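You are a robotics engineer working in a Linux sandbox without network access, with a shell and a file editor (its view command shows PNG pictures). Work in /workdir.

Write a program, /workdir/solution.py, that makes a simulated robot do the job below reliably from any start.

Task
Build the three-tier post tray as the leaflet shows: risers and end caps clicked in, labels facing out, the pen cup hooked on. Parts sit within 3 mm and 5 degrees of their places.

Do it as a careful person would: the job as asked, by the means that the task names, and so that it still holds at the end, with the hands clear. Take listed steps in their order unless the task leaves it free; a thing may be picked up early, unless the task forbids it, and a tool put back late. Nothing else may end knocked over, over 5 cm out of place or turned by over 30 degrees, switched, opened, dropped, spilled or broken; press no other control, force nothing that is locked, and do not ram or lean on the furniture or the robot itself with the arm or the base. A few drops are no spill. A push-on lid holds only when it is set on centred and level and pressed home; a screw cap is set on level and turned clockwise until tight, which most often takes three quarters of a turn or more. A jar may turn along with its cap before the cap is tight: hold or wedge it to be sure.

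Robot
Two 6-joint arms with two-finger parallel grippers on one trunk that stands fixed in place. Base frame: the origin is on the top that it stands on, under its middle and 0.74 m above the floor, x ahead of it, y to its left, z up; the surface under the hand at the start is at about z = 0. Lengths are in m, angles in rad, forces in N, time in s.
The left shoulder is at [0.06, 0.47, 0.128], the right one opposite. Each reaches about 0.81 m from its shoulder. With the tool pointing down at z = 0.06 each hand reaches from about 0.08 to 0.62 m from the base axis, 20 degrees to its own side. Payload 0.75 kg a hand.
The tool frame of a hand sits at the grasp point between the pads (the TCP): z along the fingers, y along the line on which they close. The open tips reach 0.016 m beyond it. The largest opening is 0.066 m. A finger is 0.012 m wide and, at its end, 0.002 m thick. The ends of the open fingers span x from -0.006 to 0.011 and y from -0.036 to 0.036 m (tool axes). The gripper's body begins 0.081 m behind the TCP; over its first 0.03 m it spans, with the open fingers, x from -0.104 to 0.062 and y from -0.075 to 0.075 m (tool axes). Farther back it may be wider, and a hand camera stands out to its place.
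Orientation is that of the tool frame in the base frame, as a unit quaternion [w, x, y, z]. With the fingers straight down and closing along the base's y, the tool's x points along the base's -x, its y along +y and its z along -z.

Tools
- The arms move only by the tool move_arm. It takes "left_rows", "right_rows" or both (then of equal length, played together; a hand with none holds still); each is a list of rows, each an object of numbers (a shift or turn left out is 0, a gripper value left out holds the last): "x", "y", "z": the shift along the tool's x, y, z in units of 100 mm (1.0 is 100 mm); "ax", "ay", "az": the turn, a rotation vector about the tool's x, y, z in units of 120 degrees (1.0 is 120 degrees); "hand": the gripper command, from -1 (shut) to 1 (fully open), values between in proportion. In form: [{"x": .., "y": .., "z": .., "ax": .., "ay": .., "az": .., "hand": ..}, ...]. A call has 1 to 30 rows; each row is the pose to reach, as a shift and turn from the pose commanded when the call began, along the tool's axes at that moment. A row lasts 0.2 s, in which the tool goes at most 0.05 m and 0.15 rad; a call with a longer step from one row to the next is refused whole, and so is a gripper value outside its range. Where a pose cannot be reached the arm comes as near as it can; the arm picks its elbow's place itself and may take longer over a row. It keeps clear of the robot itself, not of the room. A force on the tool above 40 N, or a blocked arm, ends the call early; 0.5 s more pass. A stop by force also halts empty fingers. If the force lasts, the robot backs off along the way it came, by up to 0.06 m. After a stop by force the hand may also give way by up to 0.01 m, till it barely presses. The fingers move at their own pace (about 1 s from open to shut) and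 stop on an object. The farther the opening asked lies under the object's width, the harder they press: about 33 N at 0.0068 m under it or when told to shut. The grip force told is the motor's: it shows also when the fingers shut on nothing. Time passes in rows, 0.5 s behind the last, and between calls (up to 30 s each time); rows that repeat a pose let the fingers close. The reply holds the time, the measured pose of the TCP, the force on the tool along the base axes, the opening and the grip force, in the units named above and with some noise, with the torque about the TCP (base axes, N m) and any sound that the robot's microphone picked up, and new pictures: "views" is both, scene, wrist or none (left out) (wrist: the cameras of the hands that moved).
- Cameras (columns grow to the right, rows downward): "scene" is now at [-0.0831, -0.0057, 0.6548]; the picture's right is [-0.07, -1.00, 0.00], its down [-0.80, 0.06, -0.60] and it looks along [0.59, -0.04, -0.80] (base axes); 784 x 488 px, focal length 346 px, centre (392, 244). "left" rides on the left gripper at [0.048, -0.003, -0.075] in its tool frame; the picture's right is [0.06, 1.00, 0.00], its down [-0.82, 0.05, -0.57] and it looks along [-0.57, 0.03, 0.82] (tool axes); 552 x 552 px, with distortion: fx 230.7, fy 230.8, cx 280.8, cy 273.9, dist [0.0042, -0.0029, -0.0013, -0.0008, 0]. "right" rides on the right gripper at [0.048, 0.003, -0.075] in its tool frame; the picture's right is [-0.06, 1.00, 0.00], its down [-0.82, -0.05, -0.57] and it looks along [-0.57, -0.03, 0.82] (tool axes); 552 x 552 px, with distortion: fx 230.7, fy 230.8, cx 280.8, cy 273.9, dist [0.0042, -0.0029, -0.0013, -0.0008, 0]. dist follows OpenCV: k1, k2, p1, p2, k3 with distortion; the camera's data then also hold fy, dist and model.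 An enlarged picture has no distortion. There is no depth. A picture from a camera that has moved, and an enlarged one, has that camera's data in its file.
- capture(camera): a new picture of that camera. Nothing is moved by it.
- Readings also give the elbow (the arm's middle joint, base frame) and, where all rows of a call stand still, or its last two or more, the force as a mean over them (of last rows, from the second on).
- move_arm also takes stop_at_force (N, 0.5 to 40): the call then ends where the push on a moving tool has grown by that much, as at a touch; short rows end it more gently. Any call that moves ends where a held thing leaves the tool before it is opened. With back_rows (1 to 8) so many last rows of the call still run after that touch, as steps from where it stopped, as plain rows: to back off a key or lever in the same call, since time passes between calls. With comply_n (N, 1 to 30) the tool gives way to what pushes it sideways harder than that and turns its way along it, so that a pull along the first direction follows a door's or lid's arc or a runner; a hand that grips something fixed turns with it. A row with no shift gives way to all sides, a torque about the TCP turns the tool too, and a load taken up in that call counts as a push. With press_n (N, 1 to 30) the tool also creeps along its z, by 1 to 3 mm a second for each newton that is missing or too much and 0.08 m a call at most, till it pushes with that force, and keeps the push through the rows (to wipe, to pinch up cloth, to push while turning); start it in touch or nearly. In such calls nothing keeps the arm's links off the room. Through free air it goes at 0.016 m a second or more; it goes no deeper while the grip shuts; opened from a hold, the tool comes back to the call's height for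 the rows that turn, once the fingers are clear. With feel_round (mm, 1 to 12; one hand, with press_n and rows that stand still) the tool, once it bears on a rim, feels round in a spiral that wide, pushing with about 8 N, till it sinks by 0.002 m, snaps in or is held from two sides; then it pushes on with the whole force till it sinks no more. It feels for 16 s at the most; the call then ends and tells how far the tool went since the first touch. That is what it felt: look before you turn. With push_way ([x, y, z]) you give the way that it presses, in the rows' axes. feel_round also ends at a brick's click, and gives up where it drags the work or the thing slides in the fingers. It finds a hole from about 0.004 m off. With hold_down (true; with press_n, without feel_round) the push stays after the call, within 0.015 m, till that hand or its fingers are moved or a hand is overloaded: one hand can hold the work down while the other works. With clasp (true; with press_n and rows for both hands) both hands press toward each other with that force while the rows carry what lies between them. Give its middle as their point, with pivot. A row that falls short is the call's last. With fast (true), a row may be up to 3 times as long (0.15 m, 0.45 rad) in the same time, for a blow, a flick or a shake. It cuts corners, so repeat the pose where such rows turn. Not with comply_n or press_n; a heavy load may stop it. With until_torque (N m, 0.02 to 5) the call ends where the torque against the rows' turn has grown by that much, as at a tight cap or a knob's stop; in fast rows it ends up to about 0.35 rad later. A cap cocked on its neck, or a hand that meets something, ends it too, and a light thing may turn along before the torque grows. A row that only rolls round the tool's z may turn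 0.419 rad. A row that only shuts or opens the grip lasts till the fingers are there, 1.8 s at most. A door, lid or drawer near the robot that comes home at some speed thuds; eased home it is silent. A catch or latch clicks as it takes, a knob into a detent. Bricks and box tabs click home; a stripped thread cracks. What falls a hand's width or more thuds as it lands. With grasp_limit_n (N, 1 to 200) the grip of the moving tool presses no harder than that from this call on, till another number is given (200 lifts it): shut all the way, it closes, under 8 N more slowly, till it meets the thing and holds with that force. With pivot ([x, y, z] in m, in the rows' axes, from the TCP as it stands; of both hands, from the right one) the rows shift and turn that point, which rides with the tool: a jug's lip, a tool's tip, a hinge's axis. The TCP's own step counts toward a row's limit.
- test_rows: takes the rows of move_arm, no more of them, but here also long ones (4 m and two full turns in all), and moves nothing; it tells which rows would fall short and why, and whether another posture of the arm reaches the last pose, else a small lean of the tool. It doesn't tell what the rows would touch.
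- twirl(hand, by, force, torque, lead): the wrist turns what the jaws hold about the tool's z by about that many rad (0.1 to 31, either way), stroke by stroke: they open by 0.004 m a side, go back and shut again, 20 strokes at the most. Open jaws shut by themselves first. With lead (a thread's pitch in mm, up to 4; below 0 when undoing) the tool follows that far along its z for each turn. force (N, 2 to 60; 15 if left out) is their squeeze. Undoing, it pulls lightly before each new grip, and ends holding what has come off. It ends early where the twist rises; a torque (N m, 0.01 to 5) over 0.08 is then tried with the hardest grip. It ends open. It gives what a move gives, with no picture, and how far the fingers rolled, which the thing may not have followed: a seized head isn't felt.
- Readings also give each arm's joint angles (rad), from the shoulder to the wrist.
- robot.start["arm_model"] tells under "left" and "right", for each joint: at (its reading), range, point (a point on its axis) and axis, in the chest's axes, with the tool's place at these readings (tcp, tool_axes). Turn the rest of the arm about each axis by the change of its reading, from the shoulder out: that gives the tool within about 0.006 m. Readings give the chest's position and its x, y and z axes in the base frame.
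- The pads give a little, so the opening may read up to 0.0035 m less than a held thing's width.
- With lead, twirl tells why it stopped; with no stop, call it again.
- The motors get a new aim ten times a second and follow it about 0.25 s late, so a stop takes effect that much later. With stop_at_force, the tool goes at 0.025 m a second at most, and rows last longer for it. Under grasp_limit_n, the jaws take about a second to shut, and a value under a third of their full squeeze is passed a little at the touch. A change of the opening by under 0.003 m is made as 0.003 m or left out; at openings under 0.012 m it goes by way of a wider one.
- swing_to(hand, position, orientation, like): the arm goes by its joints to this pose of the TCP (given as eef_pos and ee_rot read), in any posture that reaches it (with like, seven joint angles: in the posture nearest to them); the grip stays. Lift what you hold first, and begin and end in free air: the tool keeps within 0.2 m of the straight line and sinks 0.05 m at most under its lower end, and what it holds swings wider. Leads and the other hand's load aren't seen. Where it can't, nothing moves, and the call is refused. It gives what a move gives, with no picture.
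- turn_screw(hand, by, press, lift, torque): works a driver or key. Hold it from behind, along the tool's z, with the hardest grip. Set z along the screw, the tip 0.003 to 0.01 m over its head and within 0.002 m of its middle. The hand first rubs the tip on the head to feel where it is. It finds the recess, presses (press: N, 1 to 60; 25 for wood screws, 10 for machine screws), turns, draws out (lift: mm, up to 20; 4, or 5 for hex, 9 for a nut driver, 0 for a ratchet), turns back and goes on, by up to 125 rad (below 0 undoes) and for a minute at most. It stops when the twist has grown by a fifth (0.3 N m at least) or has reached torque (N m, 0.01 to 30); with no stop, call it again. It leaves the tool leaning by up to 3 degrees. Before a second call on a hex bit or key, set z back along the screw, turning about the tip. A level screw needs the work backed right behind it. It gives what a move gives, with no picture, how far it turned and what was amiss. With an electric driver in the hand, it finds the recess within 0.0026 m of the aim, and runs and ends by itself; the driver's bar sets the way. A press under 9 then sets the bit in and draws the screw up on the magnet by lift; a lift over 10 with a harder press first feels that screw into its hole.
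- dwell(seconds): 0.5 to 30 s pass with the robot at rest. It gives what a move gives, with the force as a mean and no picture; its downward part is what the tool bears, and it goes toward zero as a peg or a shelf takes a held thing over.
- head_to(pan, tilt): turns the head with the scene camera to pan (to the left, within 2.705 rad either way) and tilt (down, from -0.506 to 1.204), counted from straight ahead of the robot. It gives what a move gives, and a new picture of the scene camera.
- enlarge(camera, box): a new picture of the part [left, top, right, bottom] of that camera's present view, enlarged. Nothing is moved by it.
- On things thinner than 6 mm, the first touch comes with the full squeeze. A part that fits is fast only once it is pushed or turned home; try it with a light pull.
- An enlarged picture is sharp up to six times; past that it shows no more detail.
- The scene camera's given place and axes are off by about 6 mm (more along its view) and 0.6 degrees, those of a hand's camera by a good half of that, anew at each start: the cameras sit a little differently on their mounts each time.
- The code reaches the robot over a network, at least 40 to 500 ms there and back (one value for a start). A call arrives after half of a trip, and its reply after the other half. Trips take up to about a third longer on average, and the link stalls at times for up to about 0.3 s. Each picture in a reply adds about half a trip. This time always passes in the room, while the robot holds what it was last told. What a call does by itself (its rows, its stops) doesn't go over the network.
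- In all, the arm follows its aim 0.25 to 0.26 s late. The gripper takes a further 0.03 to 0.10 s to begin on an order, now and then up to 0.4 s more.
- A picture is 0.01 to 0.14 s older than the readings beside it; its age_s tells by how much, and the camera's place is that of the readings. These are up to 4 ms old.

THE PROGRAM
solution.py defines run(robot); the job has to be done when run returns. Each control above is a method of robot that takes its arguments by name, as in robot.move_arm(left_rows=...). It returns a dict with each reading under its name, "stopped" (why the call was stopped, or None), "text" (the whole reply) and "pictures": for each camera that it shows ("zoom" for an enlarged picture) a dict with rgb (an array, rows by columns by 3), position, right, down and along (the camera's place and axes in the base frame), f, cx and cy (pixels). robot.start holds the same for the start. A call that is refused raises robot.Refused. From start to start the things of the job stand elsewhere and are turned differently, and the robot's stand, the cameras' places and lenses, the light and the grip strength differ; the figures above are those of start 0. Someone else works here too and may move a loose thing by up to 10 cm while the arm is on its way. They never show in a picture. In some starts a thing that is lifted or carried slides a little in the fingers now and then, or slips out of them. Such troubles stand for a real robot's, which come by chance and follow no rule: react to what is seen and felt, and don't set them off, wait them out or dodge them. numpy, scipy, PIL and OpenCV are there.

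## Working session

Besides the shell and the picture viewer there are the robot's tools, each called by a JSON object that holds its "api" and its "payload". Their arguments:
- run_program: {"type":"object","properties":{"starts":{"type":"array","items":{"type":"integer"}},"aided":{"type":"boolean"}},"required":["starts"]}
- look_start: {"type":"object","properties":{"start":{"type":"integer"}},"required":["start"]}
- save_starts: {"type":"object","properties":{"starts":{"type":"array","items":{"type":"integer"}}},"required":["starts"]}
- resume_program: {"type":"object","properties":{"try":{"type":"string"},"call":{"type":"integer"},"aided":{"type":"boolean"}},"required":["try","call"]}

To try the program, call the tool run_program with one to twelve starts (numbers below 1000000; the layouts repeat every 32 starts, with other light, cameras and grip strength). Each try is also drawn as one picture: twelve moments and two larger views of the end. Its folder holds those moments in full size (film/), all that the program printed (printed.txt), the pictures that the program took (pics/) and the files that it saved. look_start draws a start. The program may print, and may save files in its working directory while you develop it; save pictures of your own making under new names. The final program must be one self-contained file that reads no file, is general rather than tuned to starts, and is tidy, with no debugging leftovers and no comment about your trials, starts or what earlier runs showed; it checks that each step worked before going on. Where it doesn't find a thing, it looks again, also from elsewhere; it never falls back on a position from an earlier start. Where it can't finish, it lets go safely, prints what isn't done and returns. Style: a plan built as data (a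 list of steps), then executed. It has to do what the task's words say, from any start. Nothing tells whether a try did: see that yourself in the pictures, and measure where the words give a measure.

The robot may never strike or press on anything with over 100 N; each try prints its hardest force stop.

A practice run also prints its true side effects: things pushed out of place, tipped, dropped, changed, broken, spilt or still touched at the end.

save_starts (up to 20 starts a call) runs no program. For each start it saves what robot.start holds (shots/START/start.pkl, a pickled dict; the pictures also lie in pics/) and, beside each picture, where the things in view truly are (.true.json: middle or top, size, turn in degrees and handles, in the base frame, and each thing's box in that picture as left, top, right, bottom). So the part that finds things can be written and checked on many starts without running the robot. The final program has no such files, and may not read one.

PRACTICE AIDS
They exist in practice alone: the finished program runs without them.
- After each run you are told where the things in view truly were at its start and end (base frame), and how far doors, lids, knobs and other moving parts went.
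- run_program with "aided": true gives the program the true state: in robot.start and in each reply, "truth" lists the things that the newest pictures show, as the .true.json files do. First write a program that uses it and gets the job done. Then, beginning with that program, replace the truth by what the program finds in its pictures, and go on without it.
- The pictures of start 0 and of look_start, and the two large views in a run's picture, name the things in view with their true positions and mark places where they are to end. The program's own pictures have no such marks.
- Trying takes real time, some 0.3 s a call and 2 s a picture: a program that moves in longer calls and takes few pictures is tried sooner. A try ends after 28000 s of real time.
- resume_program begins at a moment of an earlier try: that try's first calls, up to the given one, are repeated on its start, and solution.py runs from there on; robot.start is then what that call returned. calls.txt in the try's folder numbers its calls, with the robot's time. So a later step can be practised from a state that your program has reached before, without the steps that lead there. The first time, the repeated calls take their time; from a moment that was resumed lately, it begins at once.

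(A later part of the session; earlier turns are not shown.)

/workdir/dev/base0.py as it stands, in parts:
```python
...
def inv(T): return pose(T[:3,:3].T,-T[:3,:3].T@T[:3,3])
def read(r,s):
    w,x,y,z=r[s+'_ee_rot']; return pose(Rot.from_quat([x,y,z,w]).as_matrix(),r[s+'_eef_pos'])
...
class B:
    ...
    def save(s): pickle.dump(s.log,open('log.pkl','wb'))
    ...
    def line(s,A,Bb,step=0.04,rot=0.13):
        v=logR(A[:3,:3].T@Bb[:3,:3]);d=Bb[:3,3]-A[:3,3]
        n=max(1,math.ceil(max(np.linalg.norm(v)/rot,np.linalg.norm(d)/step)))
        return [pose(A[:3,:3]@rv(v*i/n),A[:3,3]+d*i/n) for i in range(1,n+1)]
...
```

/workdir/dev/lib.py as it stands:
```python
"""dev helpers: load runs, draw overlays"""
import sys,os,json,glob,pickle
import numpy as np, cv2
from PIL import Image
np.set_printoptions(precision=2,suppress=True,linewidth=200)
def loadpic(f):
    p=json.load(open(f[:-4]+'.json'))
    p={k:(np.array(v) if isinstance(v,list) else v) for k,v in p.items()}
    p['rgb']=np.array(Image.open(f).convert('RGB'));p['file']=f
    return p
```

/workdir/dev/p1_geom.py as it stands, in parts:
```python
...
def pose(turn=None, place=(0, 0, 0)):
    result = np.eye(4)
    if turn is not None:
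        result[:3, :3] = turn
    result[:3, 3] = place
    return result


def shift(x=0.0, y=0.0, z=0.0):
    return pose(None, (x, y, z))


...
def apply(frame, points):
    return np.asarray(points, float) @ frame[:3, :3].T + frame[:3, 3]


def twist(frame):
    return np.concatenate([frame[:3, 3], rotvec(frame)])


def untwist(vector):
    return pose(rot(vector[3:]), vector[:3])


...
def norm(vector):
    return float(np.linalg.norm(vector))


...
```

```bash
cd /workdir; cat > dev/p2_shapes.py <<'EOF'

# ---------------------------------------------------------------- shapes

TABLE_RGB = (190, 190, 180)
BLACK, BLUE, ORANGE = (62, 62, 60), (45, 85, 140), (180, 85, 20)
WOOD, STEEL, GREY, WHITE = (160, 120, 70), (140, 135, 120), (100, 102, 98), (200, 200, 190)
HOLE = (12, 12, 12)
LABEL_RGB = {"green": (40, 110, 45), "yellow": (190, 150, 30), "red": (165, 45, 40)}


class Shape:
    """Boxes and upright cones in a part's own frame, with their edges."""

    def __init__(self):
        self.boxes, self.cones = [], []

    def box(self, x, y, z, rgb, side=0.6, trim=0.0):
        """side: brightness of upright faces; trim: how far the upright corners are rounded."""
        self.boxes.append((*sorted(x), *sorted(y), *sorted(z), *rgb, side, trim))
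        return self

    def cone(self, x, y, z, radii, rgb, side=0.6):
        self.cones.append((x, y, *z, *radii, *rgb, side))
        return self

    def done(self):
        boxes = np.array(self.boxes, float).reshape(-1, 11)
        self.cones = np.array(self.cones, float).reshape(-1, 10)
        self.low, self.high = boxes[:, 0:6:2], boxes[:, 1:6:2]
        self.rgb = np.vstack([boxes[:, 6:9], self.cones[:, 6:9]])
        self.side = np.concatenate([boxes[:, 9], self.cones[:, 9]])
        lines = []
        for index, (low, high) in enumerate(zip(self.low, self.high)):
            trim = boxes[index, 10]
            for axis in range(2 if trim else 3):
                others = [k for k in range(3) if k != axis]
                for a in (low[others[0]], high[others[0]]):
                    for b in (low[others[1]], high[others[1]]):
                        ends = np.array([low + trim, high - trim])
                        ends[:, others] = a, b
                        lines.append((*ends.ravel(), index))
        self.lines = np.array(lines).reshape(-1, 7)
        reach = np.maximum(self.cones[:, 4], self.cones[:, 5])[:, None]
        self.solid_low = np.vstack([self.low, np.hstack([self.cones[:, :2] - reach, self.cones[:, 2:3]])])
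        self.solid_high = np.vstack([self.high, np.hstack([self.cones[:, :2] + reach, self.cones[:, 3:4]])])
        self.least, self.most = self.solid_low.min(0), self.solid_high.max(0)
        self.corners = np.array([[x, y, z] for x in (self.least[0], self.most[0])
                                 for y in (self.least[1], self.most[1]) for z in (self.least[2], self.most[2])])
        return self

    def edges(self, eye, gap):
        """Points, tangents and solid numbers on all edges and outlines as seen from eye, gap (rad) apart."""
        lines = [self.lines]
        points, tangents, owners = [], [], []
        for k, (x, y, z0, z1, r0, r1) in enumerate(self.cones[:, :6]):
            index = len(self.low) + k
            away = math.hypot(eye[0] - x, eye[1] - y)
            ratio = (r0 + (r1 - r0) * (eye[2] - z0) / (z1 - z0)) / max(away, 1e-6)
            if abs(ratio) < 1 and z1 - z0 > MM:
                for sign in (-1, 1):
                    angle = math.atan2(eye[1] - y, eye[0] - x) + sign * math.acos(ratio)
                    c, s = math.cos(angle), math.sin(angle)
                    lines.append([[x + r0 * c, y + r0 * s, z0, x + r1 * c, y + r1 * s, z1, index]])
            for z, radius in ((z0, r0), (z1, r1))[int(z1 - z0 < 0.2 * MM):]:
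                count = int(np.clip(2 * math.pi * radius / (gap * math.hypot(away, eye[2] - z)), 6, 90))
                angle = np.arange(count) * 2 * math.pi / count
                c, s = np.cos(angle), np.sin(angle)
                points.append(np.stack([x + radius * c, y + radius * s, z + 0 * c], 1))
                tangents.append(np.stack([-s, c, 0 * c], 1))
                owners.append(np.full(count, index))
        lines = np.vstack(lines)
        if len(lines):
            first, second = lines[:, :3] - eye, lines[:, 3:6] - eye
            near, far = np.linalg.norm(first, axis=1), np.linalg.norm(second, axis=1)
            span = np.arccos(np.clip((first * second).sum(1) / (near * far), -1, 1))
            counts = np.minimum(span / gap + 0.5, 150).astype(int)
            which = np.repeat(np.arange(len(lines)), counts)
            part = (np.arange(len(which)) - np.repeat(np.cumsum(counts) - counts, counts) + 0.5) / counts[which]
            part = part * near[which] / (part * near[which] + (1 - part) * far[which])
            run = (second - first)[which]
            points.append(lines[which, :3] + part[:, None] * run)
            tangents.append(run / np.linalg.norm(run, axis=1)[:, None])
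            owners.append(lines[which, 6].astype(int))
        return np.vstack(points), np.vstack(tangents), np.concatenate(owners)

    def cast(self, eye, rays):
        """Depth, solid number and surface normal of the first hit of each ray."""
        rays = np.where(np.abs(rays) < 1e-9, 1e-9, rays)
        count = len(rays)
        rows = np.arange(count)
        depth, owner, normal = np.full(count, np.inf), np.zeros(count, int), np.zeros((count, 3))
        if len(self.low):
            a, b = (self.low - eye) / rays[:, None], (self.high - eye) / rays[:, None]
            enter, leave = np.minimum(a, b), np.maximum(a, b)
            hit = np.maximum(np.maximum(enter[..., 0], enter[..., 1]), enter[..., 2])
            out = np.minimum(np.minimum(leave[..., 0], leave[..., 1]), leave[..., 2])
            hit[(hit > out) | (hit < 0)] = np.inf
            owner = hit.argmin(1)
            depth = hit[rows, owner]
            axis = enter[rows, owner].argmax(1)
            normal[rows, axis] = -np.sign(rays[rows, axis])
        if len(self.cones):
            x, y, z0, z1, r0, r1 = self.cones[:, :6].T
            dx, dy, dz = rays.T[:, :, None]
            ox, oy, slope = eye[0] - x, eye[1] - y, (r1 - r0) / (z1 - z0)
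            radius = r0 + slope * (eye[2] - z0)
            a = dx * dx + dy * dy - (slope * dz) ** 2 + 1e-15
            b = ox * dx + oy * dy - radius * slope * dz
            root = b * b - a * (ox * ox + oy * oy - radius * radius)
            wall = (-b - np.sqrt(np.maximum(root, 0))) / a
            height = eye[2] + wall * dz
            wall[(root < 0) | (height < z0) | (height > z1) | (wall < 0)] = np.inf
            lid = (np.where(dz < 0, z1, z0) - eye[2]) / dz
            lid[((ox + lid * dx) ** 2 + (oy + lid * dy) ** 2 > np.where(dz < 0, r1, r0) ** 2) | (lid < 0)] = np.inf
            best = np.minimum(wall, lid).argmin(1)
            wall, lid = wall[rows, best], lid[rows, best]
            at = np.nonzero(np.minimum(wall, lid) < depth)[0]
            best, flat = best[at], (lid < wall)[at]
            depth[at], owner[at] = np.minimum(wall, lid)[at], len(self.low) + best
            outward = eye[:2] + depth[at, None] * rays[at, :2] - self.cones[best, :2]
            outward /= np.linalg.norm(outward, axis=1)[:, None] + 1e-12
            faces = np.column_stack([outward, -slope[best]]) / np.hypot(1, slope[best])[:, None]
            faces[flat] = -np.sign(rays[at[flat], 2:]) * UP
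            normal[at] = faces
        return depth, owner, normal

EOF
cat > dev/parts_cal.py <<'EOF'
D=dict(hx=110,hy=80,wall=3,floor=3,wh=30,fh=18,br=11,bx=121,by=62,bh=32,hr=4.2,foot=3,
       gx=36.7,gg=2.2,gt=2,gd=7,gh=30,ghf=18,
       rr=8,rl=58,pr=3.7,pl=7,pt=3,ptr=1.5,
       rkx=135,rky=42,rkh=15,rko=0,row=24,pitch=45,
       cr=9,ch=12,cc=4,ctr=6.5,
       lx=27,ly=4,lh=28,ls=2.2,lsh=13,
       cx=26,cy=22,cz=70,cw=2,hkx=18,hky=30,hkt=2,hkd=18,hkz=70,
       dl=76,dt=1.5,dh=44,dp=15.5,dz=5,
       bx0=-58,bx1=25,bhy=130,bz=3,rlx=-45,rlt=1.5,rlh=22,rly=125,sy=55,sg=2,st=3,sh=15)
def tray_shape(rgb,guides=False,foot=False,D=D):
    d={k:v*MM for k,v in D.items()};g=type('o',(),d)
    s=Shape()
    s.box((-g.hx,g.hx),(-g.hy,g.hy),(0,g.floor),np.array(rgb)*0.9,0.67)
    s.box((-g.hx,g.hx),(-g.hy,-g.hy+g.wall),(g.floor,g.fh),rgb)
    s.box((-g.hx,g.hx),(g.hy,g.hy-g.wall),(g.floor,g.wh),rgb)
    for a in (-1,1):
        s.box((a*g.hx,a*(g.hx-g.wall)),(-g.hy+g.wall,g.hy-g.wall),(g.floor,g.wh),rgb)
        for b in (-1,1):
            s.cone(a*g.bx,b*g.by,(-g.foot*foot,g.bh),(g.br,g.br),rgb)
            s.cone(a*g.bx,b*g.by,(g.bh,g.bh+2e-5),(g.hr,g.hr),HOLE)
            if guides:
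                for c in (-1,1):
                    s.box((a*g.gx+c*g.gg,a*g.gx+c*(g.gg+g.gt)),(b*(g.hy-g.wall),b*(g.hy-g.wall-g.gd)),(g.floor,g.gh if b>0 else g.ghf),rgb)
    return s.done()
def riser_shape(D=D):
    d={k:v*MM for k,v in D.items()};g=type('o',(),d)
    s=Shape()
    s.cone(0,0,(0,g.rl),(g.rr,g.rr),STEEL)
    s.cone(0,0,(g.rl,g.rl+g.pl),(g.pr,g.pr),STEEL)
    s.cone(0,0,(g.rl+g.pl,g.rl+g.pl+g.pt),(g.pr,g.ptr),STEEL)
    return s.done()
def cap_shape(D=D):
    d={k:v*MM for k,v in D.items()};g=type('o',(),d)
    s=Shape()
    s.cone(0,0,(0,g.ch),(g.cr,g.cr),(40,40,38))
    s.cone(0,0,(g.ch,g.ch+g.cc),(g.cr,g.ctr),(40,40,38))
    return s.done()
def rack_shape(D=D):
    d={k:v*MM for k,v in D.items()};g=type('o',(),d)
    return Shape().box((-g.rky+g.rko,g.rky+g.rko),(-g.rkx,g.rkx),(0,g.rkh),WOOD).done()
def label_shape(rgb,D=D):
    d={k:v*MM for k,v in D.items()};g=type('o',(),d)
    s=Shape().box((-g.lx,g.lx),(-g.ly,g.ly),(g.lsh,g.lh),rgb)
    for a in (-1,1): s.box((-g.lx,g.lx),(a*g.ls,a*g.ly),(0,g.lsh),rgb)
    return s.done()
def cup_shape(D=D):
    d={k:v*MM for k,v in D.items()};g=type('o',(),d)
    s=Shape()
    for a in (-1,1):
        s.box((a*g.cx,a*(g.cx-g.cw)),(-g.cy,g.cy),(0,g.cz),GREY)
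        s.box((-g.cx,g.cx),(a*g.cy,a*(g.cy-g.cw)),(0,g.cz),GREY)
    s.box((-g.cx+g.cw,g.cx-g.cw),(-g.cy+g.cw,g.cy-g.cw),(0,0.002),HOLE)
    s.box((-g.hkx,g.hkx),(g.cy,g.hky),(g.hkz-g.hkt,g.hkz),GREY)
    s.box((-g.hkx,g.hkx),(g.hky-g.hkt,g.hky),(g.hkz-g.hkd,g.hkz),GREY)
    return s.done()
def divider_shape(D=D):
    d={k:v*MM for k,v in D.items()};g=type('o',(),d)
    return Shape().box((-g.dt,g.dt),(-g.dl,g.dl),(0,g.dh),WHITE,0.55).done()
def stand_shape(D=D):
    d={k:v*MM for k,v in D.items()};g=type('o',(),d)
    s=Shape().box((g.bx0,g.bx1),(-g.bhy,g.bhy),(0,g.bz),WOOD)
    s.box((g.rlx-g.rlt,g.rlx+g.rlt),(-g.rly,g.rly),(g.bz,g.rlh),WOOD)
    for a in (-1,1):
        for b in (-1,1):
            s.box((a*g.dp+b*g.sg,a*g.dp+b*(g.sg+g.st)),(-g.sy,g.sy),(g.bz,g.sh),WOOD)
    return s.done()
EOF
cat > dev/p4_vision.py <<'EOF'

# ---------------------------------------------------------------- fitting shapes to pictures

class Frame:
    """A pose that rides on a parent frame (None: the table). With a shape, it is a thing that shows."""

    def __init__(self, name, local, parent=None, shape=None, shiny=False):
        self.name, self.local, self.parent, self.shape, self.shiny = name, local, parent, shape, shiny

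    @property
    def world(self):
        return self.local if self.parent is None else self.parent.world @ self.local

    def put(self, world, parent=None):
        self.parent = parent
        self.local = world if parent is None else inv(parent.world) @ world

    def rides(self, other):
        return self is other or (self.parent is not None and self.parent.rides(other))


class View:
    """An undistorted picture, the frame of its camera, and the pixels that the robot itself covers."""

    def __init__(self, picture, camera):
        self.camera, self.rgb = camera, np.ascontiguousarray(picture["rgb"])
        self.f = float(picture["f"])
        self.centre = np.array([picture["cx"] - 0.5, picture["cy"] - 0.5])
        self.size = np.array(self.rgb.shape[1::-1])
        if picture.get("dist") is not None:
            lens = np.array([[self.f, 0, self.centre[0]], [0, picture["fy"], self.centre[1]], [0, 0, 1]])
            plain = np.array([[self.f, 0, self.centre[0]], [0, self.f, self.centre[1]], [0, 0, 1]])
            maps = cv2.initUndistortRectifyMap(lens, np.array(picture["dist"], float), None, plain,
                                               tuple(self.size), cv2.CV_32FC1)
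            self.rgb = cv2.remap(self.rgb, *maps, cv2.INTER_CUBIC, borderMode=cv2.BORDER_REPLICATE)
        self.covered = np.zeros(self.rgb.shape[:2], np.uint8)
        self.blurred = {}

    def tones(self, blur):
        if blur not in self.blurred:
            self.blurred[blur] = cv2.GaussianBlur(self.rgb.astype(np.float32), (0, 0), blur)
        return self.blurred[blur]

    def pixels(self, points):
        local = apply(inv(self.camera.world), points)
        depth = local[..., 2:]
        return local[..., :2] / np.maximum(depth, 1e-4) * self.f + self.centre, depth[..., 0]

    def rays(self, pixels):
        flat = (np.asarray(pixels, float) - self.centre) / self.f
        return np.concatenate([flat, np.ones_like(flat[..., :1])], -1) @ self.camera.world[:3, :3].T

    def on_level(self, pixels, height):
        eye, rays = self.camera.world[:3, 3], self.rays(pixels)
        return eye + rays * ((height - eye[2]) / rays[..., 2:])

    def clear(self, pixels, margin=2):
        inside = ((pixels >= margin) & (pixels < self.size - 1 - margin)).all(-1)
        whole = np.clip(np.rint(pixels), 0, self.size - 1).astype(int)
        return inside & (self.covered[whole[..., 1], whole[..., 0]] == 0)

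    def sample(self, image, pixels):
        pixels = np.asarray(pixels, np.float32)
        grid = pixels.reshape(len(pixels), -1, 2)
        values = cv2.remap(image, grid[..., 0], grid[..., 1], cv2.INTER_LINEAR, borderMode=cv2.BORDER_REPLICATE)
        return values.reshape(pixels.shape[:-1] + image.shape[2:])

    def bounds(self, thing):
        pixels, depth = self.pixels(apply(thing.world, thing.shape.corners))
        if depth.max() < 0.01:
            return np.full(2, -2.0), np.full(2, -1.0)
        if depth.min() < 0.01:
            return np.zeros(2), self.size * 1.0
        return pixels.min(0), pixels.max(0)

    def shows(self, thing):
        low, high = self.bounds(thing)
        return bool((high > 0).all() and (low < self.size).all())

    def render(self, things, pixels):
        """Thing number (-1: none), solid number, depth and expected colour at these pixels."""
        eye, rays = self.camera.world[:3, 3], self.rays(pixels)
        count = len(pixels)
        which, solid, depth = np.full(count, -1), np.zeros(count, int), np.full(count, np.inf)
        colour = np.tile(np.array(TABLE_RGB, float), (count, 1))
        for number, thing in enumerate(things):
            low, high = self.bounds(thing)
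            at = np.nonzero(((pixels >= low) & (pixels <= high)).all(1))[0]
            if len(at):
                world = thing.world
                hit, owner, normal = thing.shape.cast(apply(inv(world), eye), rays[at] @ world[:3, :3])
                nearer = hit < depth[at]
                at, owner = at[nearer], owner[nearer]
                which[at], solid[at], depth[at] = number, owner, hit[nearer]
                side = thing.shape.side[owner]
                light = side + (1 - side) * np.clip(normal[nearer] @ world[2, :3], -0.3, 1)
                colour[at] = thing.shape.rgb[owner] * light[:, None]
        return which, solid, depth, colour


def tone(rgb):
    return np.sqrt(np.maximum(rgb, 0) + 8)


class Edges:
    """The edges that some things should show in a view, each with the colour steps found across it."""

    STEPS = 15

    def __init__(self, view, things, wanted, scale):
        self.view, self.things, self.scale = view, [t for t in things if view.shows(t)], scale
        self.count = 0
        camera = view.camera.world
        eye = camera[:3, 3]
        found = []
        for number, thing in enumerate(self.things):
            if thing in wanted:
                world = thing.world
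                points, tangents, solids = thing.shape.edges(apply(inv(world), eye), (3.5 + 1.2 * scale) / view.f)
                found.append((points, apply(world, points), tangents @ world[:3, :3].T, solids,
                              np.full(len(points), number)))
        if not found:
            return
        local, points, tangents, solids, owners = (np.concatenate(part) for part in zip(*found))
        pixels, depth = view.pixels(points)
        along = view.pixels(points + tangents * 1e-4)[0] - pixels
        along /= np.linalg.norm(along, axis=1)[:, None] + 1e-12
        across = along[:, ::-1] * (1, -1)
        probe = 0.2 + 0.7 * scale
        keep = np.nonzero((depth > 0.02) & view.clear(pixels + across * 2 * probe) &
                          view.clear(pixels - across * 2 * probe))[0]
        if not len(keep):
            return
        offsets = np.array([0, -probe, probe])[:, None, None]
        which, solid, hit, colour = view.render(self.things, (pixels[keep] + offsets * across[keep]).reshape(-1, 2))
        which, solid, hit, colour = which.reshape(3, -1), solid.reshape(3, -1), hit.reshape(3, -1), colour.reshape(3, -1, 3)
        step = tone(colour[2]) - tone(colour[1])
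        contrast = np.linalg.norm(step, axis=1)
        shiny = np.array([t.shiny for t in self.things] + [False])[which[1:]].any(0)
        seen = hit[0] > depth[keep] * (1 - 0.6 / view.f) - 0.3 * MM
        seen &= (which[1:] == owners[keep]).any(0) & (contrast > 0.9)
        seen &= ((which[1:] == owners[keep]) | (hit[1:] > depth[keep] - 4 * MM)).all(0)
        keep = keep[seen]
        self.count = len(keep)
        if not self.count:
            return
        self.local, self.owners, self.solids = local[keep], owners[keep], solids[keep]
        self.pixels, self.across = pixels[keep], across[keep]
        self.outline = (which[1] != which[2])[seen]
        self.spots = np.arange(-self.STEPS, self.STEPS + 1) * scale * 0.4
        image = view.tones(round(0.3 + 0.45 * scale, 2))
        strip = self.pixels[:, None] + self.spots[:, None] * self.across[:, None]
        values = tone(sum(view.sample(image, strip + k * (1 + 0.4 * scale) * along[keep][:, None]) for k in (-1, 0, 1)) / 3)
        slopes = np.zeros_like(values)
        slopes[:, 1:-1] = (values[:, 2:] - values[:, :-2]) * 2.0
        way = (step / (contrast[:, None] + 1e-9))[seen]
        ahead = np.einsum("nsc,nc->ns", slopes, way)
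        whole = np.linalg.norm(slopes, axis=2)
        answer = np.where(shiny[seen, None], whole * 0.6, ahead * np.clip(ahead / (whole + 1e-9), 0, 1) ** 2)
        left, middle, right = answer[:, :-2], answer[:, 1:-1], answer[:, 2:]
        peak = (middle > left) & (middle >= right) & view.clear(strip[:, 1:-1], 0)
        peak[:, [0, -1]] = False
        expected = np.where(shiny, 2.0, contrast)[seen, None]
        self.strength = np.where(peak, np.clip((middle - 0.25) / (0.4 * expected), 0, 1), 0)
        self.places = self.spots[1:-1] + 0.2 * scale * (left - right) / np.minimum(left - 2 * middle + right, -1e-9) * peak
        self.trust = np.clip(expected[:, 0] / 5, 0.25, 1) * np.where(self.outline, 1, 0.6)

    def points(self):
        worlds = np.array([t.world for t in self.things])[self.owners]
        return np.einsum("nij,nj->ni", worlds[:, :3, :3], self.local) + worlds[:, :3, 3]

    def match(self, spread):
        """How far each edge lies from the steps near it, and how well it is matched (0 to 1)."""
        points = self.points()
        pixels, depth = self.view.pixels(points)
        gaps = self.places - ((pixels - self.pixels) * self.across).sum(1)[:, None]
        weights = self.strength * np.exp(-0.5 * (gaps / spread) ** 2)
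        total = weights.sum(1)
        return points, pixels, depth, (weights * gaps).sum(1) / (total + 1e-9), weights.max(1)

    def equations(self, free, spread):
        points, pixels, depth, gap, quality = self.match(spread)
        slant = -((pixels - self.view.centre) * self.across).sum(1) / self.view.f
        push = np.column_stack([self.across, slant]) @ self.view.camera.world[:3, :3].T * (self.view.f / depth[:, None])
        rows = np.zeros((self.count, 6 * len(free)))
        for k, frame in enumerate(free):
            moves = np.array([t.rides(frame) for t in self.things], int)[self.owners] - self.view.camera.rides(frame)
            if moves.any():
                world = frame.world
                rows[:, 6 * k:6 * k + 3] = push @ world[:3, :3] * moves[:, None]
                rows[:, 6 * k + 3:6 * k + 6] = np.cross(points - world[:3, 3], push) @ world[:3, :3] * moves[:, None]
        weight = self.trust * quality / (quality + 0.15) * np.minimum(self.strength.max(1) * 2, 1) / (1.2 * self.scale) ** 2
        return (rows.T * weight) @ rows, rows.T @ (weight * gap)

    def support(self, thing):
        """Weighted number of a thing's edge points that should show, and of those that do."""
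        if not self.count or thing not in self.things:
            return 0.0, 0.0
        mine = self.owners == self.things.index(thing)
        quality = self.match(1.0 * self.scale)[4]
        return float(self.trust[mine].sum()), float((self.trust * quality)[mine].sum())


class Fit:
    """Moves the free frames until the edges of the wanted things lie on the steps in the pictures.

    free maps each frame to its doubt: six standard deviations along and about its own axes, 0 where it is fixed.
    """

    def __init__(self, views, things, wanted, free, scales=(4, 2, 1)):
        self.frames = list(free)
        doubt = np.concatenate([free[frame] for frame in self.frames])
        starts = [frame.local.copy() for frame in self.frames]
        loose = doubt > 0
        for scale in scales:
            self.edges = [e for e in (Edges(view, things, wanted, scale) for view in views) if e.count]
            for spread in (2.5, 1.8, 1.3, 1.0, 0.8, 0.8):
                drift = np.concatenate([twist(inv(s) @ f.local) for s, f in zip(starts, self.frames)])
                matrix = np.diag(1 / np.maximum(doubt, 1e-9) ** 2)
                vector = -matrix @ drift
                for edges in self.edges:
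                    part, pull = edges.equations(self.frames, spread * scale)
                    matrix, vector = matrix + part, vector + pull
                matrix = matrix[np.ix_(loose, loose)]
                change = np.zeros(len(doubt))
                change[loose] = np.linalg.solve(matrix, vector[loose])
                for frame, part in zip(self.frames, change.reshape(-1, 6)):
                    frame.local = frame.local @ untwist(part)
        self.covariance = np.zeros((len(doubt), len(doubt)))
        self.covariance[np.ix_(loose, loose)] = np.linalg.inv(matrix)
        self.surprise = float(((drift[loose] / doubt[loose]) ** 2).sum())

    def support(self, *things):
        """Number of edge points of these things that should show, and the share of them that does."""
        due, met = np.sum([(0, 0)] + [e.support(t) for e in self.edges for t in things], axis=0)
        return due, met / max(due, 1e-9)

    def doubt(self, frame):
        k = 6 * self.frames.index(frame)
        return np.sqrt(np.diag(self.covariance)[k:k + 6])


def doubt(place, height, tilt, turn):
    """Standard deviations in mm and degrees as a six-vector."""
    return np.array([place * MM, place * MM, height * MM, tilt * DEG, tilt * DEG, turn * DEG])


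def camera_pose(picture):
    axes = np.column_stack([picture["right"], picture["down"], picture["along"]])
    u, _, v = np.linalg.svd(axes)
    return pose(u @ v, picture["position"])

EOF
cat >> dev/lib.py <<'EOF'
def overlay(view,things,wanted=None,out=None,up=2,scale=1,crop=None):
    import __main__ as M
    E=M.Edges(view,things,wanted or things,scale)
    im=cv2.resize(view.rgb,None,fx=up,fy=up,interpolation=cv2.INTER_CUBIC)
    im=(255*(im/255.)**0.7).astype('u1')
    cov=cv2.resize(view.covered,None,fx=up,fy=up,interpolation=cv2.INTER_NEAREST)>0
    im[cov]=im[cov]//2+np.array([50,0,50],'u1')
    if E.count:
        q=E.match(scale)[4]
        for p,k in zip(E.pixels,q):
            cv2.circle(im,tuple(np.rint(((p+.5)*up-.5)*16).astype(int)),16,(0,255,0) if k>0.4 else (255,0,0),-1,cv2.LINE_AA,4)
    if crop: im=im[crop[1]*up:crop[3]*up,crop[0]*up:crop[2]*up]
    if out: Image.fromarray(im).save(out)
    return im
def grid(ims,out,cols=2,w=None):
    if w: ims=[cv2.resize(i,(w,int(i.shape[0]*w/i.shape[1])),interpolation=cv2.INTER_AREA) for i in ims]
    h=max(i.shape[0] for i in ims);w=max(i.shape[1] for i in ims)
    W=np.zeros((h*((len(ims)+cols-1)//cols),w*min(cols,len(ims)),3),'u1')
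    for k,i in enumerate(ims): W[k//cols*h:k//cols*h+i.shape[0],k%cols*w:k%cols*w+i.shape[1]]=i
    Image.fromarray(W).save(out)
EOF
cat > dev/t1.py <<'EOF'
import sys,time; sys.path.insert(0,'/workdir/dev')
from lib import *
for f in ['p1_geom','p2_shapes','parts_cal','p4_vision']: exec(open(f'/workdir/dev/{f}.py').read())
def at(x,y,z,a): return shift(x,y,z)@rz(a*DEG)
def world4():
    W={}
    def add(n,T,s,parent=None,shiny=False): W[n]=Frame(n,T,parent,s,shiny)
    add('black',at(.309,.106,.003,-4),tray_shape(BLACK,foot=True))
    add('blue',at(.416,.369,0,-92),tray_shape(BLUE))
    add('orange',at(.504,-.324,0,-78),tray_shape(ORANGE,True))
    add('rack',at(.259,.3605,0,0),rack_shape())
    for i in range(12):
        add('r%d'%i,shift(.024 if i<6 else -.024,.1125-.045*(i%6),.015),riser_shape() if i<8 else cap_shape(),W['rack'],i<8)
    add('stand',at(.2735,-.25,0,0),stand_shape())
    for i in (-1,1): add('d%d'%i,shift(i*.0155,0,.005),divider_shape(),W['stand'])
    for c,p in dict(green=(.334,-.117,0,-153),yellow=(.16,-.115,0,82),red=(.195,-.334,0,69)).items(): add(c,at(*p),label_shape(LABEL_RGB[c]))
    add('cup',at(.557,-.042,0,84)@shift(0,-.004,0)@rz(0),cup_shape())
    return W
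if __name__=='__main__':
    W=world4();things=list(W.values())
    p=loadpic('runs/002_start4/pics/000_scene.png')
    cam=Frame('cam',camera_pose(p))
    v=View(p,cam)
    t=time.time()
    F=Fit([v],things,[W[k] for k in ('black','blue','orange','green','yellow','red')],{cam:doubt(8,8,.7,.7)},(3,2,1,1))
    print(time.time()-t,twist(inv(camera_pose(p))@cam.local)*1e3,F.support(*things))
    ims=[overlay(View(loadpic('runs/002_start4/pics/%03d_zoom.png'%i),cam),things,up=1) for i in (8,9,10,11,12,13)]
    grid(ims,'pics/m0.png')
EOF
python3 dev/t1.py
```

```text
0.1643979549407959 [ 1.64 -8.56  1.05 -7.71  2.34 -5.26] (np.float64(572.5837987054467), np.float64(0.7039700017749752))
```

View /workdir/pics/m0.png

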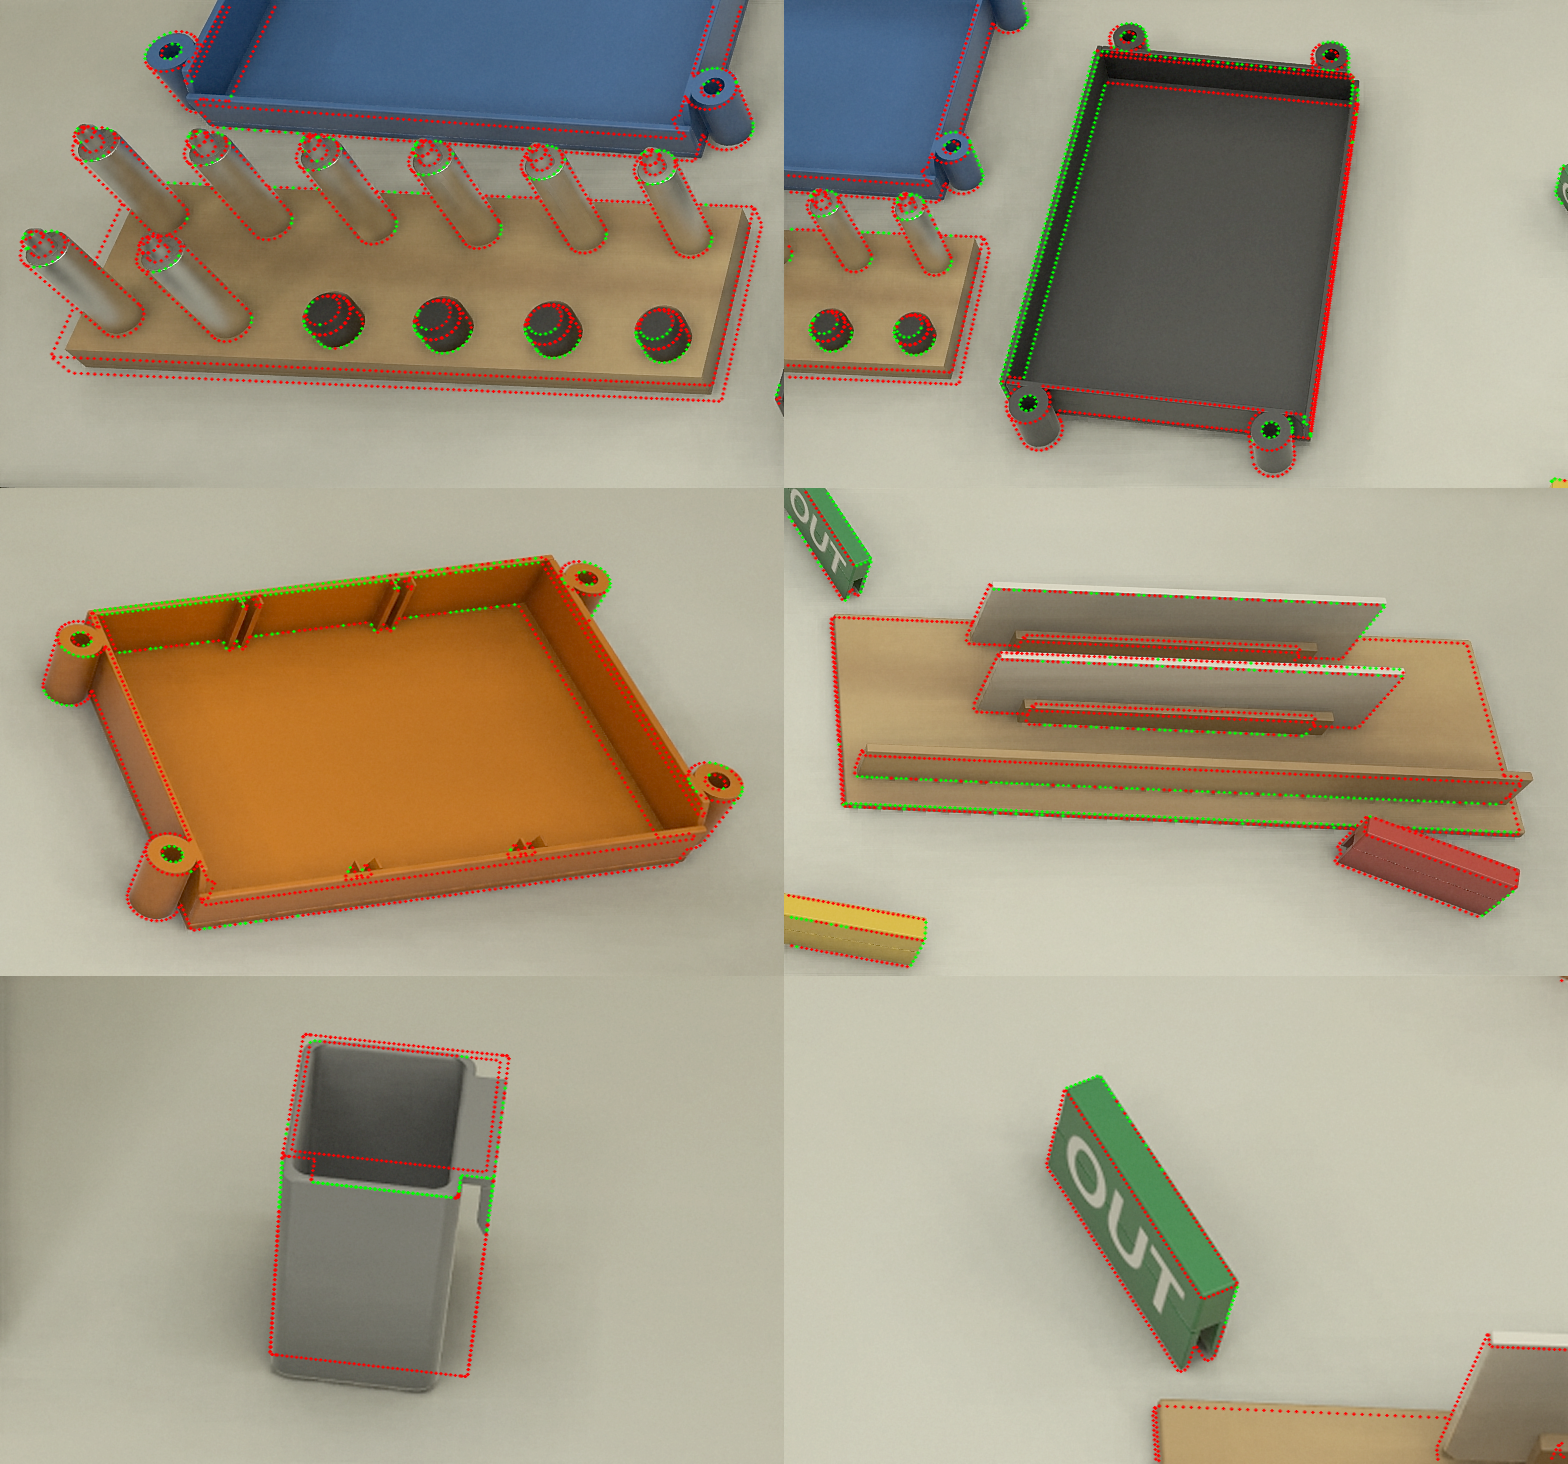

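```bash
cd /workdir; cat > dev/t2.py <<'EOF'
exec(open('/workdir/dev/t1.py').read().split("if __name__")[0])
L=pickle.load(open('runs/005_start4/log.pkl','rb'))
print([(l['n'],l['tag'],l['left_opening']) for l in L[14:25]])
ims=[]
for n in (23,25,28,30):
    v=View(loadpic('runs/005_start4/pics/%03d_left.png'%n),None)
    im=(255*(v.rgb/255.)**0.45).astype('u1')[200:]
    im=cv2.resize(im,None,fx=1.7,fy=1.7,interpolation=cv2.INTER_CUBIC)
    for x in range(0,552,50): cv2.line(im,(int(x*1.7),0),(int(x*1.7),8),(255,0,0));cv2.putText(im,str(x),(int(x*1.7),20),0,.4,(255,0,0))
    for y in range(200,552,50): cv2.line(im,(0,int((y-200)*1.7)),(8,int((y-200)*1.7)),(255,0,0));cv2.putText(im,str(y),(10,int((y-200)*1.7)+4),0,.4,(255,0,0))
    ims.append(im)
grid(ims,'pics/m0.png')
EOF
python3 dev/t2.py
```

```text
Traceback (most recent call last):
  File "/workdir/dev/t2.py", line 3, in <module>
    print([(l['n'],l['tag'],l['left_opening']) for l in L[14:25]])
                            ~^^^^^^^^^^^^^^^^
KeyError: 'left_opening'
```

View /workdir/pics/m0.png

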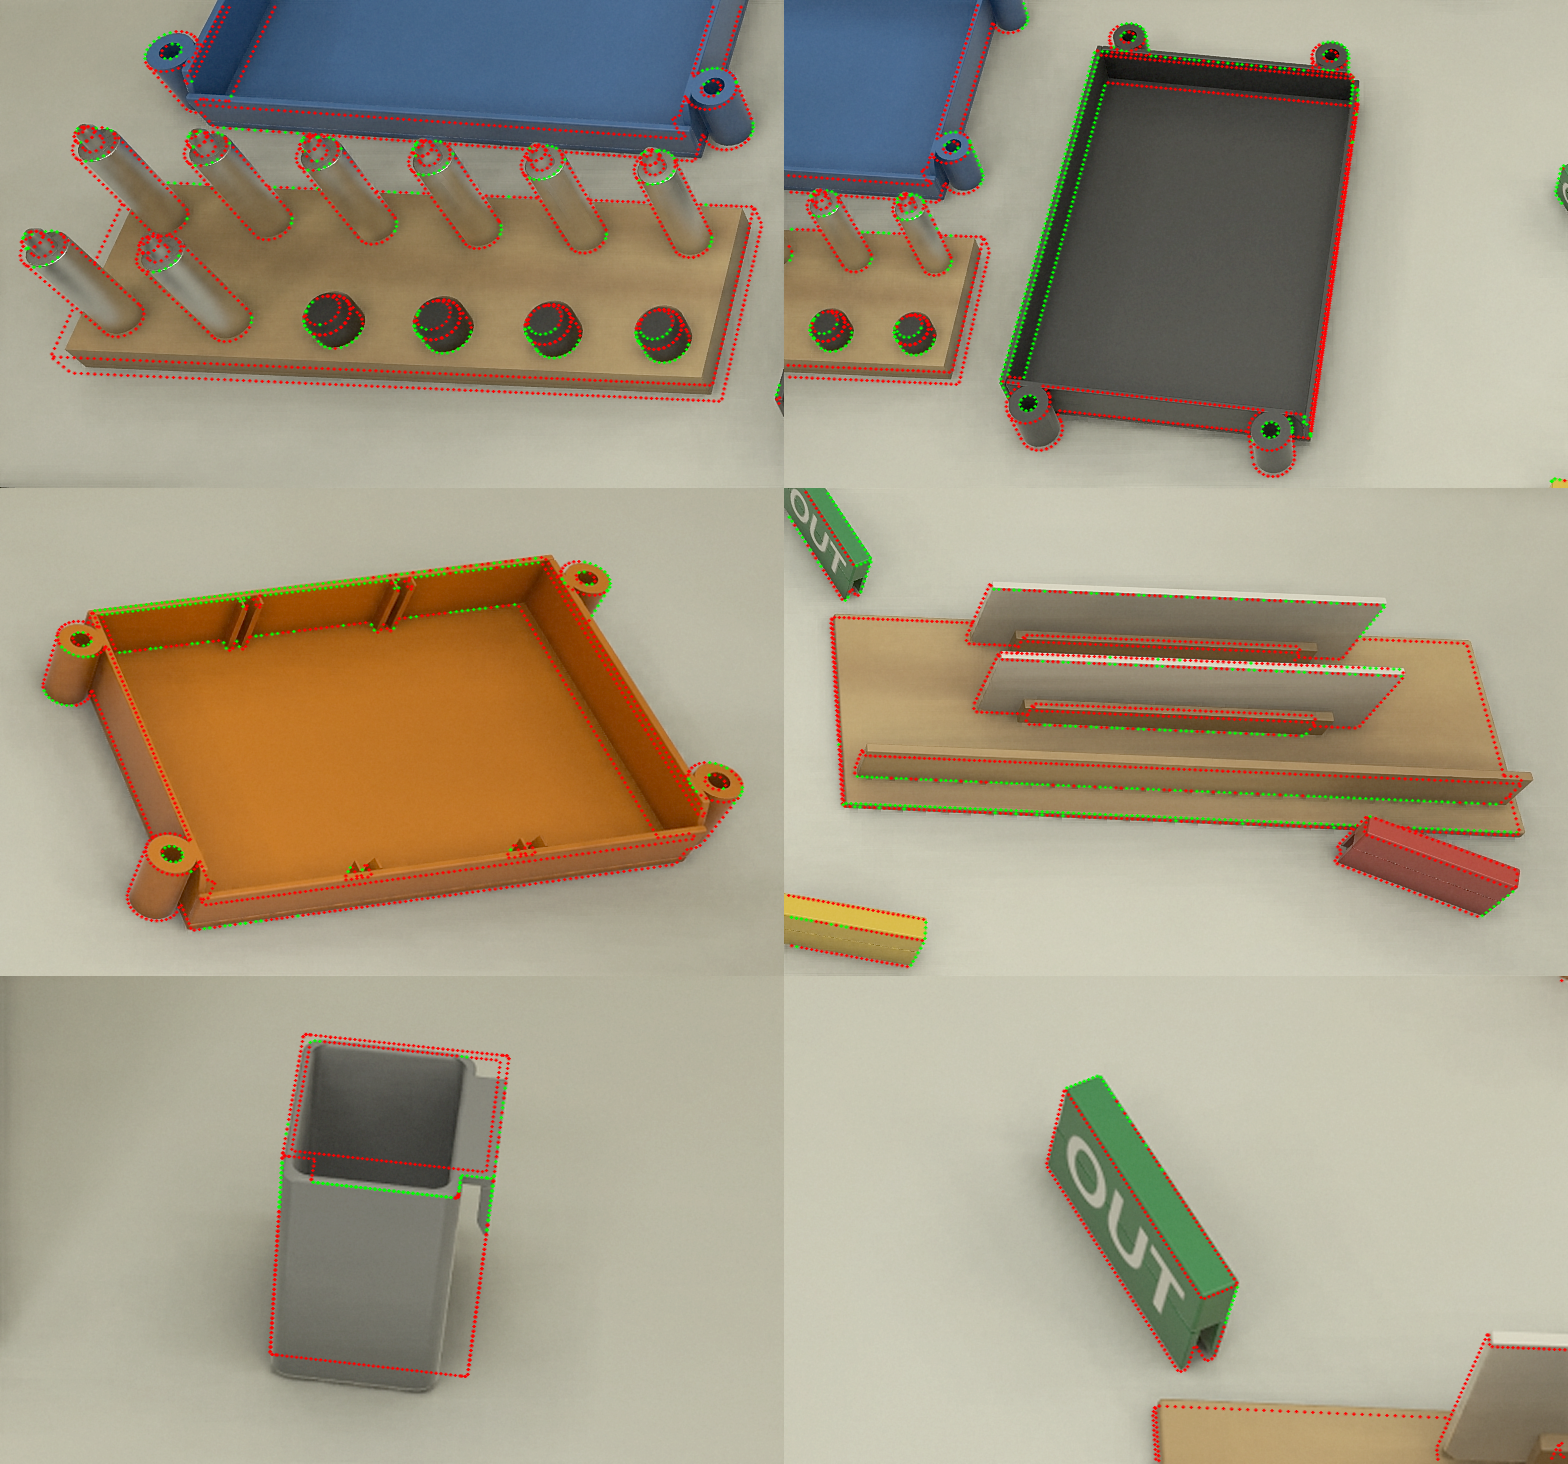

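```bash
cd /workdir; sed -i "s/l\['left_opening'\]/l.get('left_opening')/" dev/t2.py; python3 dev/t2.py && echo ok
```

```text
[(15, 'zoom', None), (16, 'shot', 0.0659), (17, 'fing', 0.0659), (18, 'zoom', None), (19, 'fing', 0.0331), (20, 'zoom', None), (21, 'fing', 0.0169), (22, 'zoom', None), (23, 'fing', 0.0), (24, 'zoom', None), (25, 'shot', 0.0659)]
ok
```

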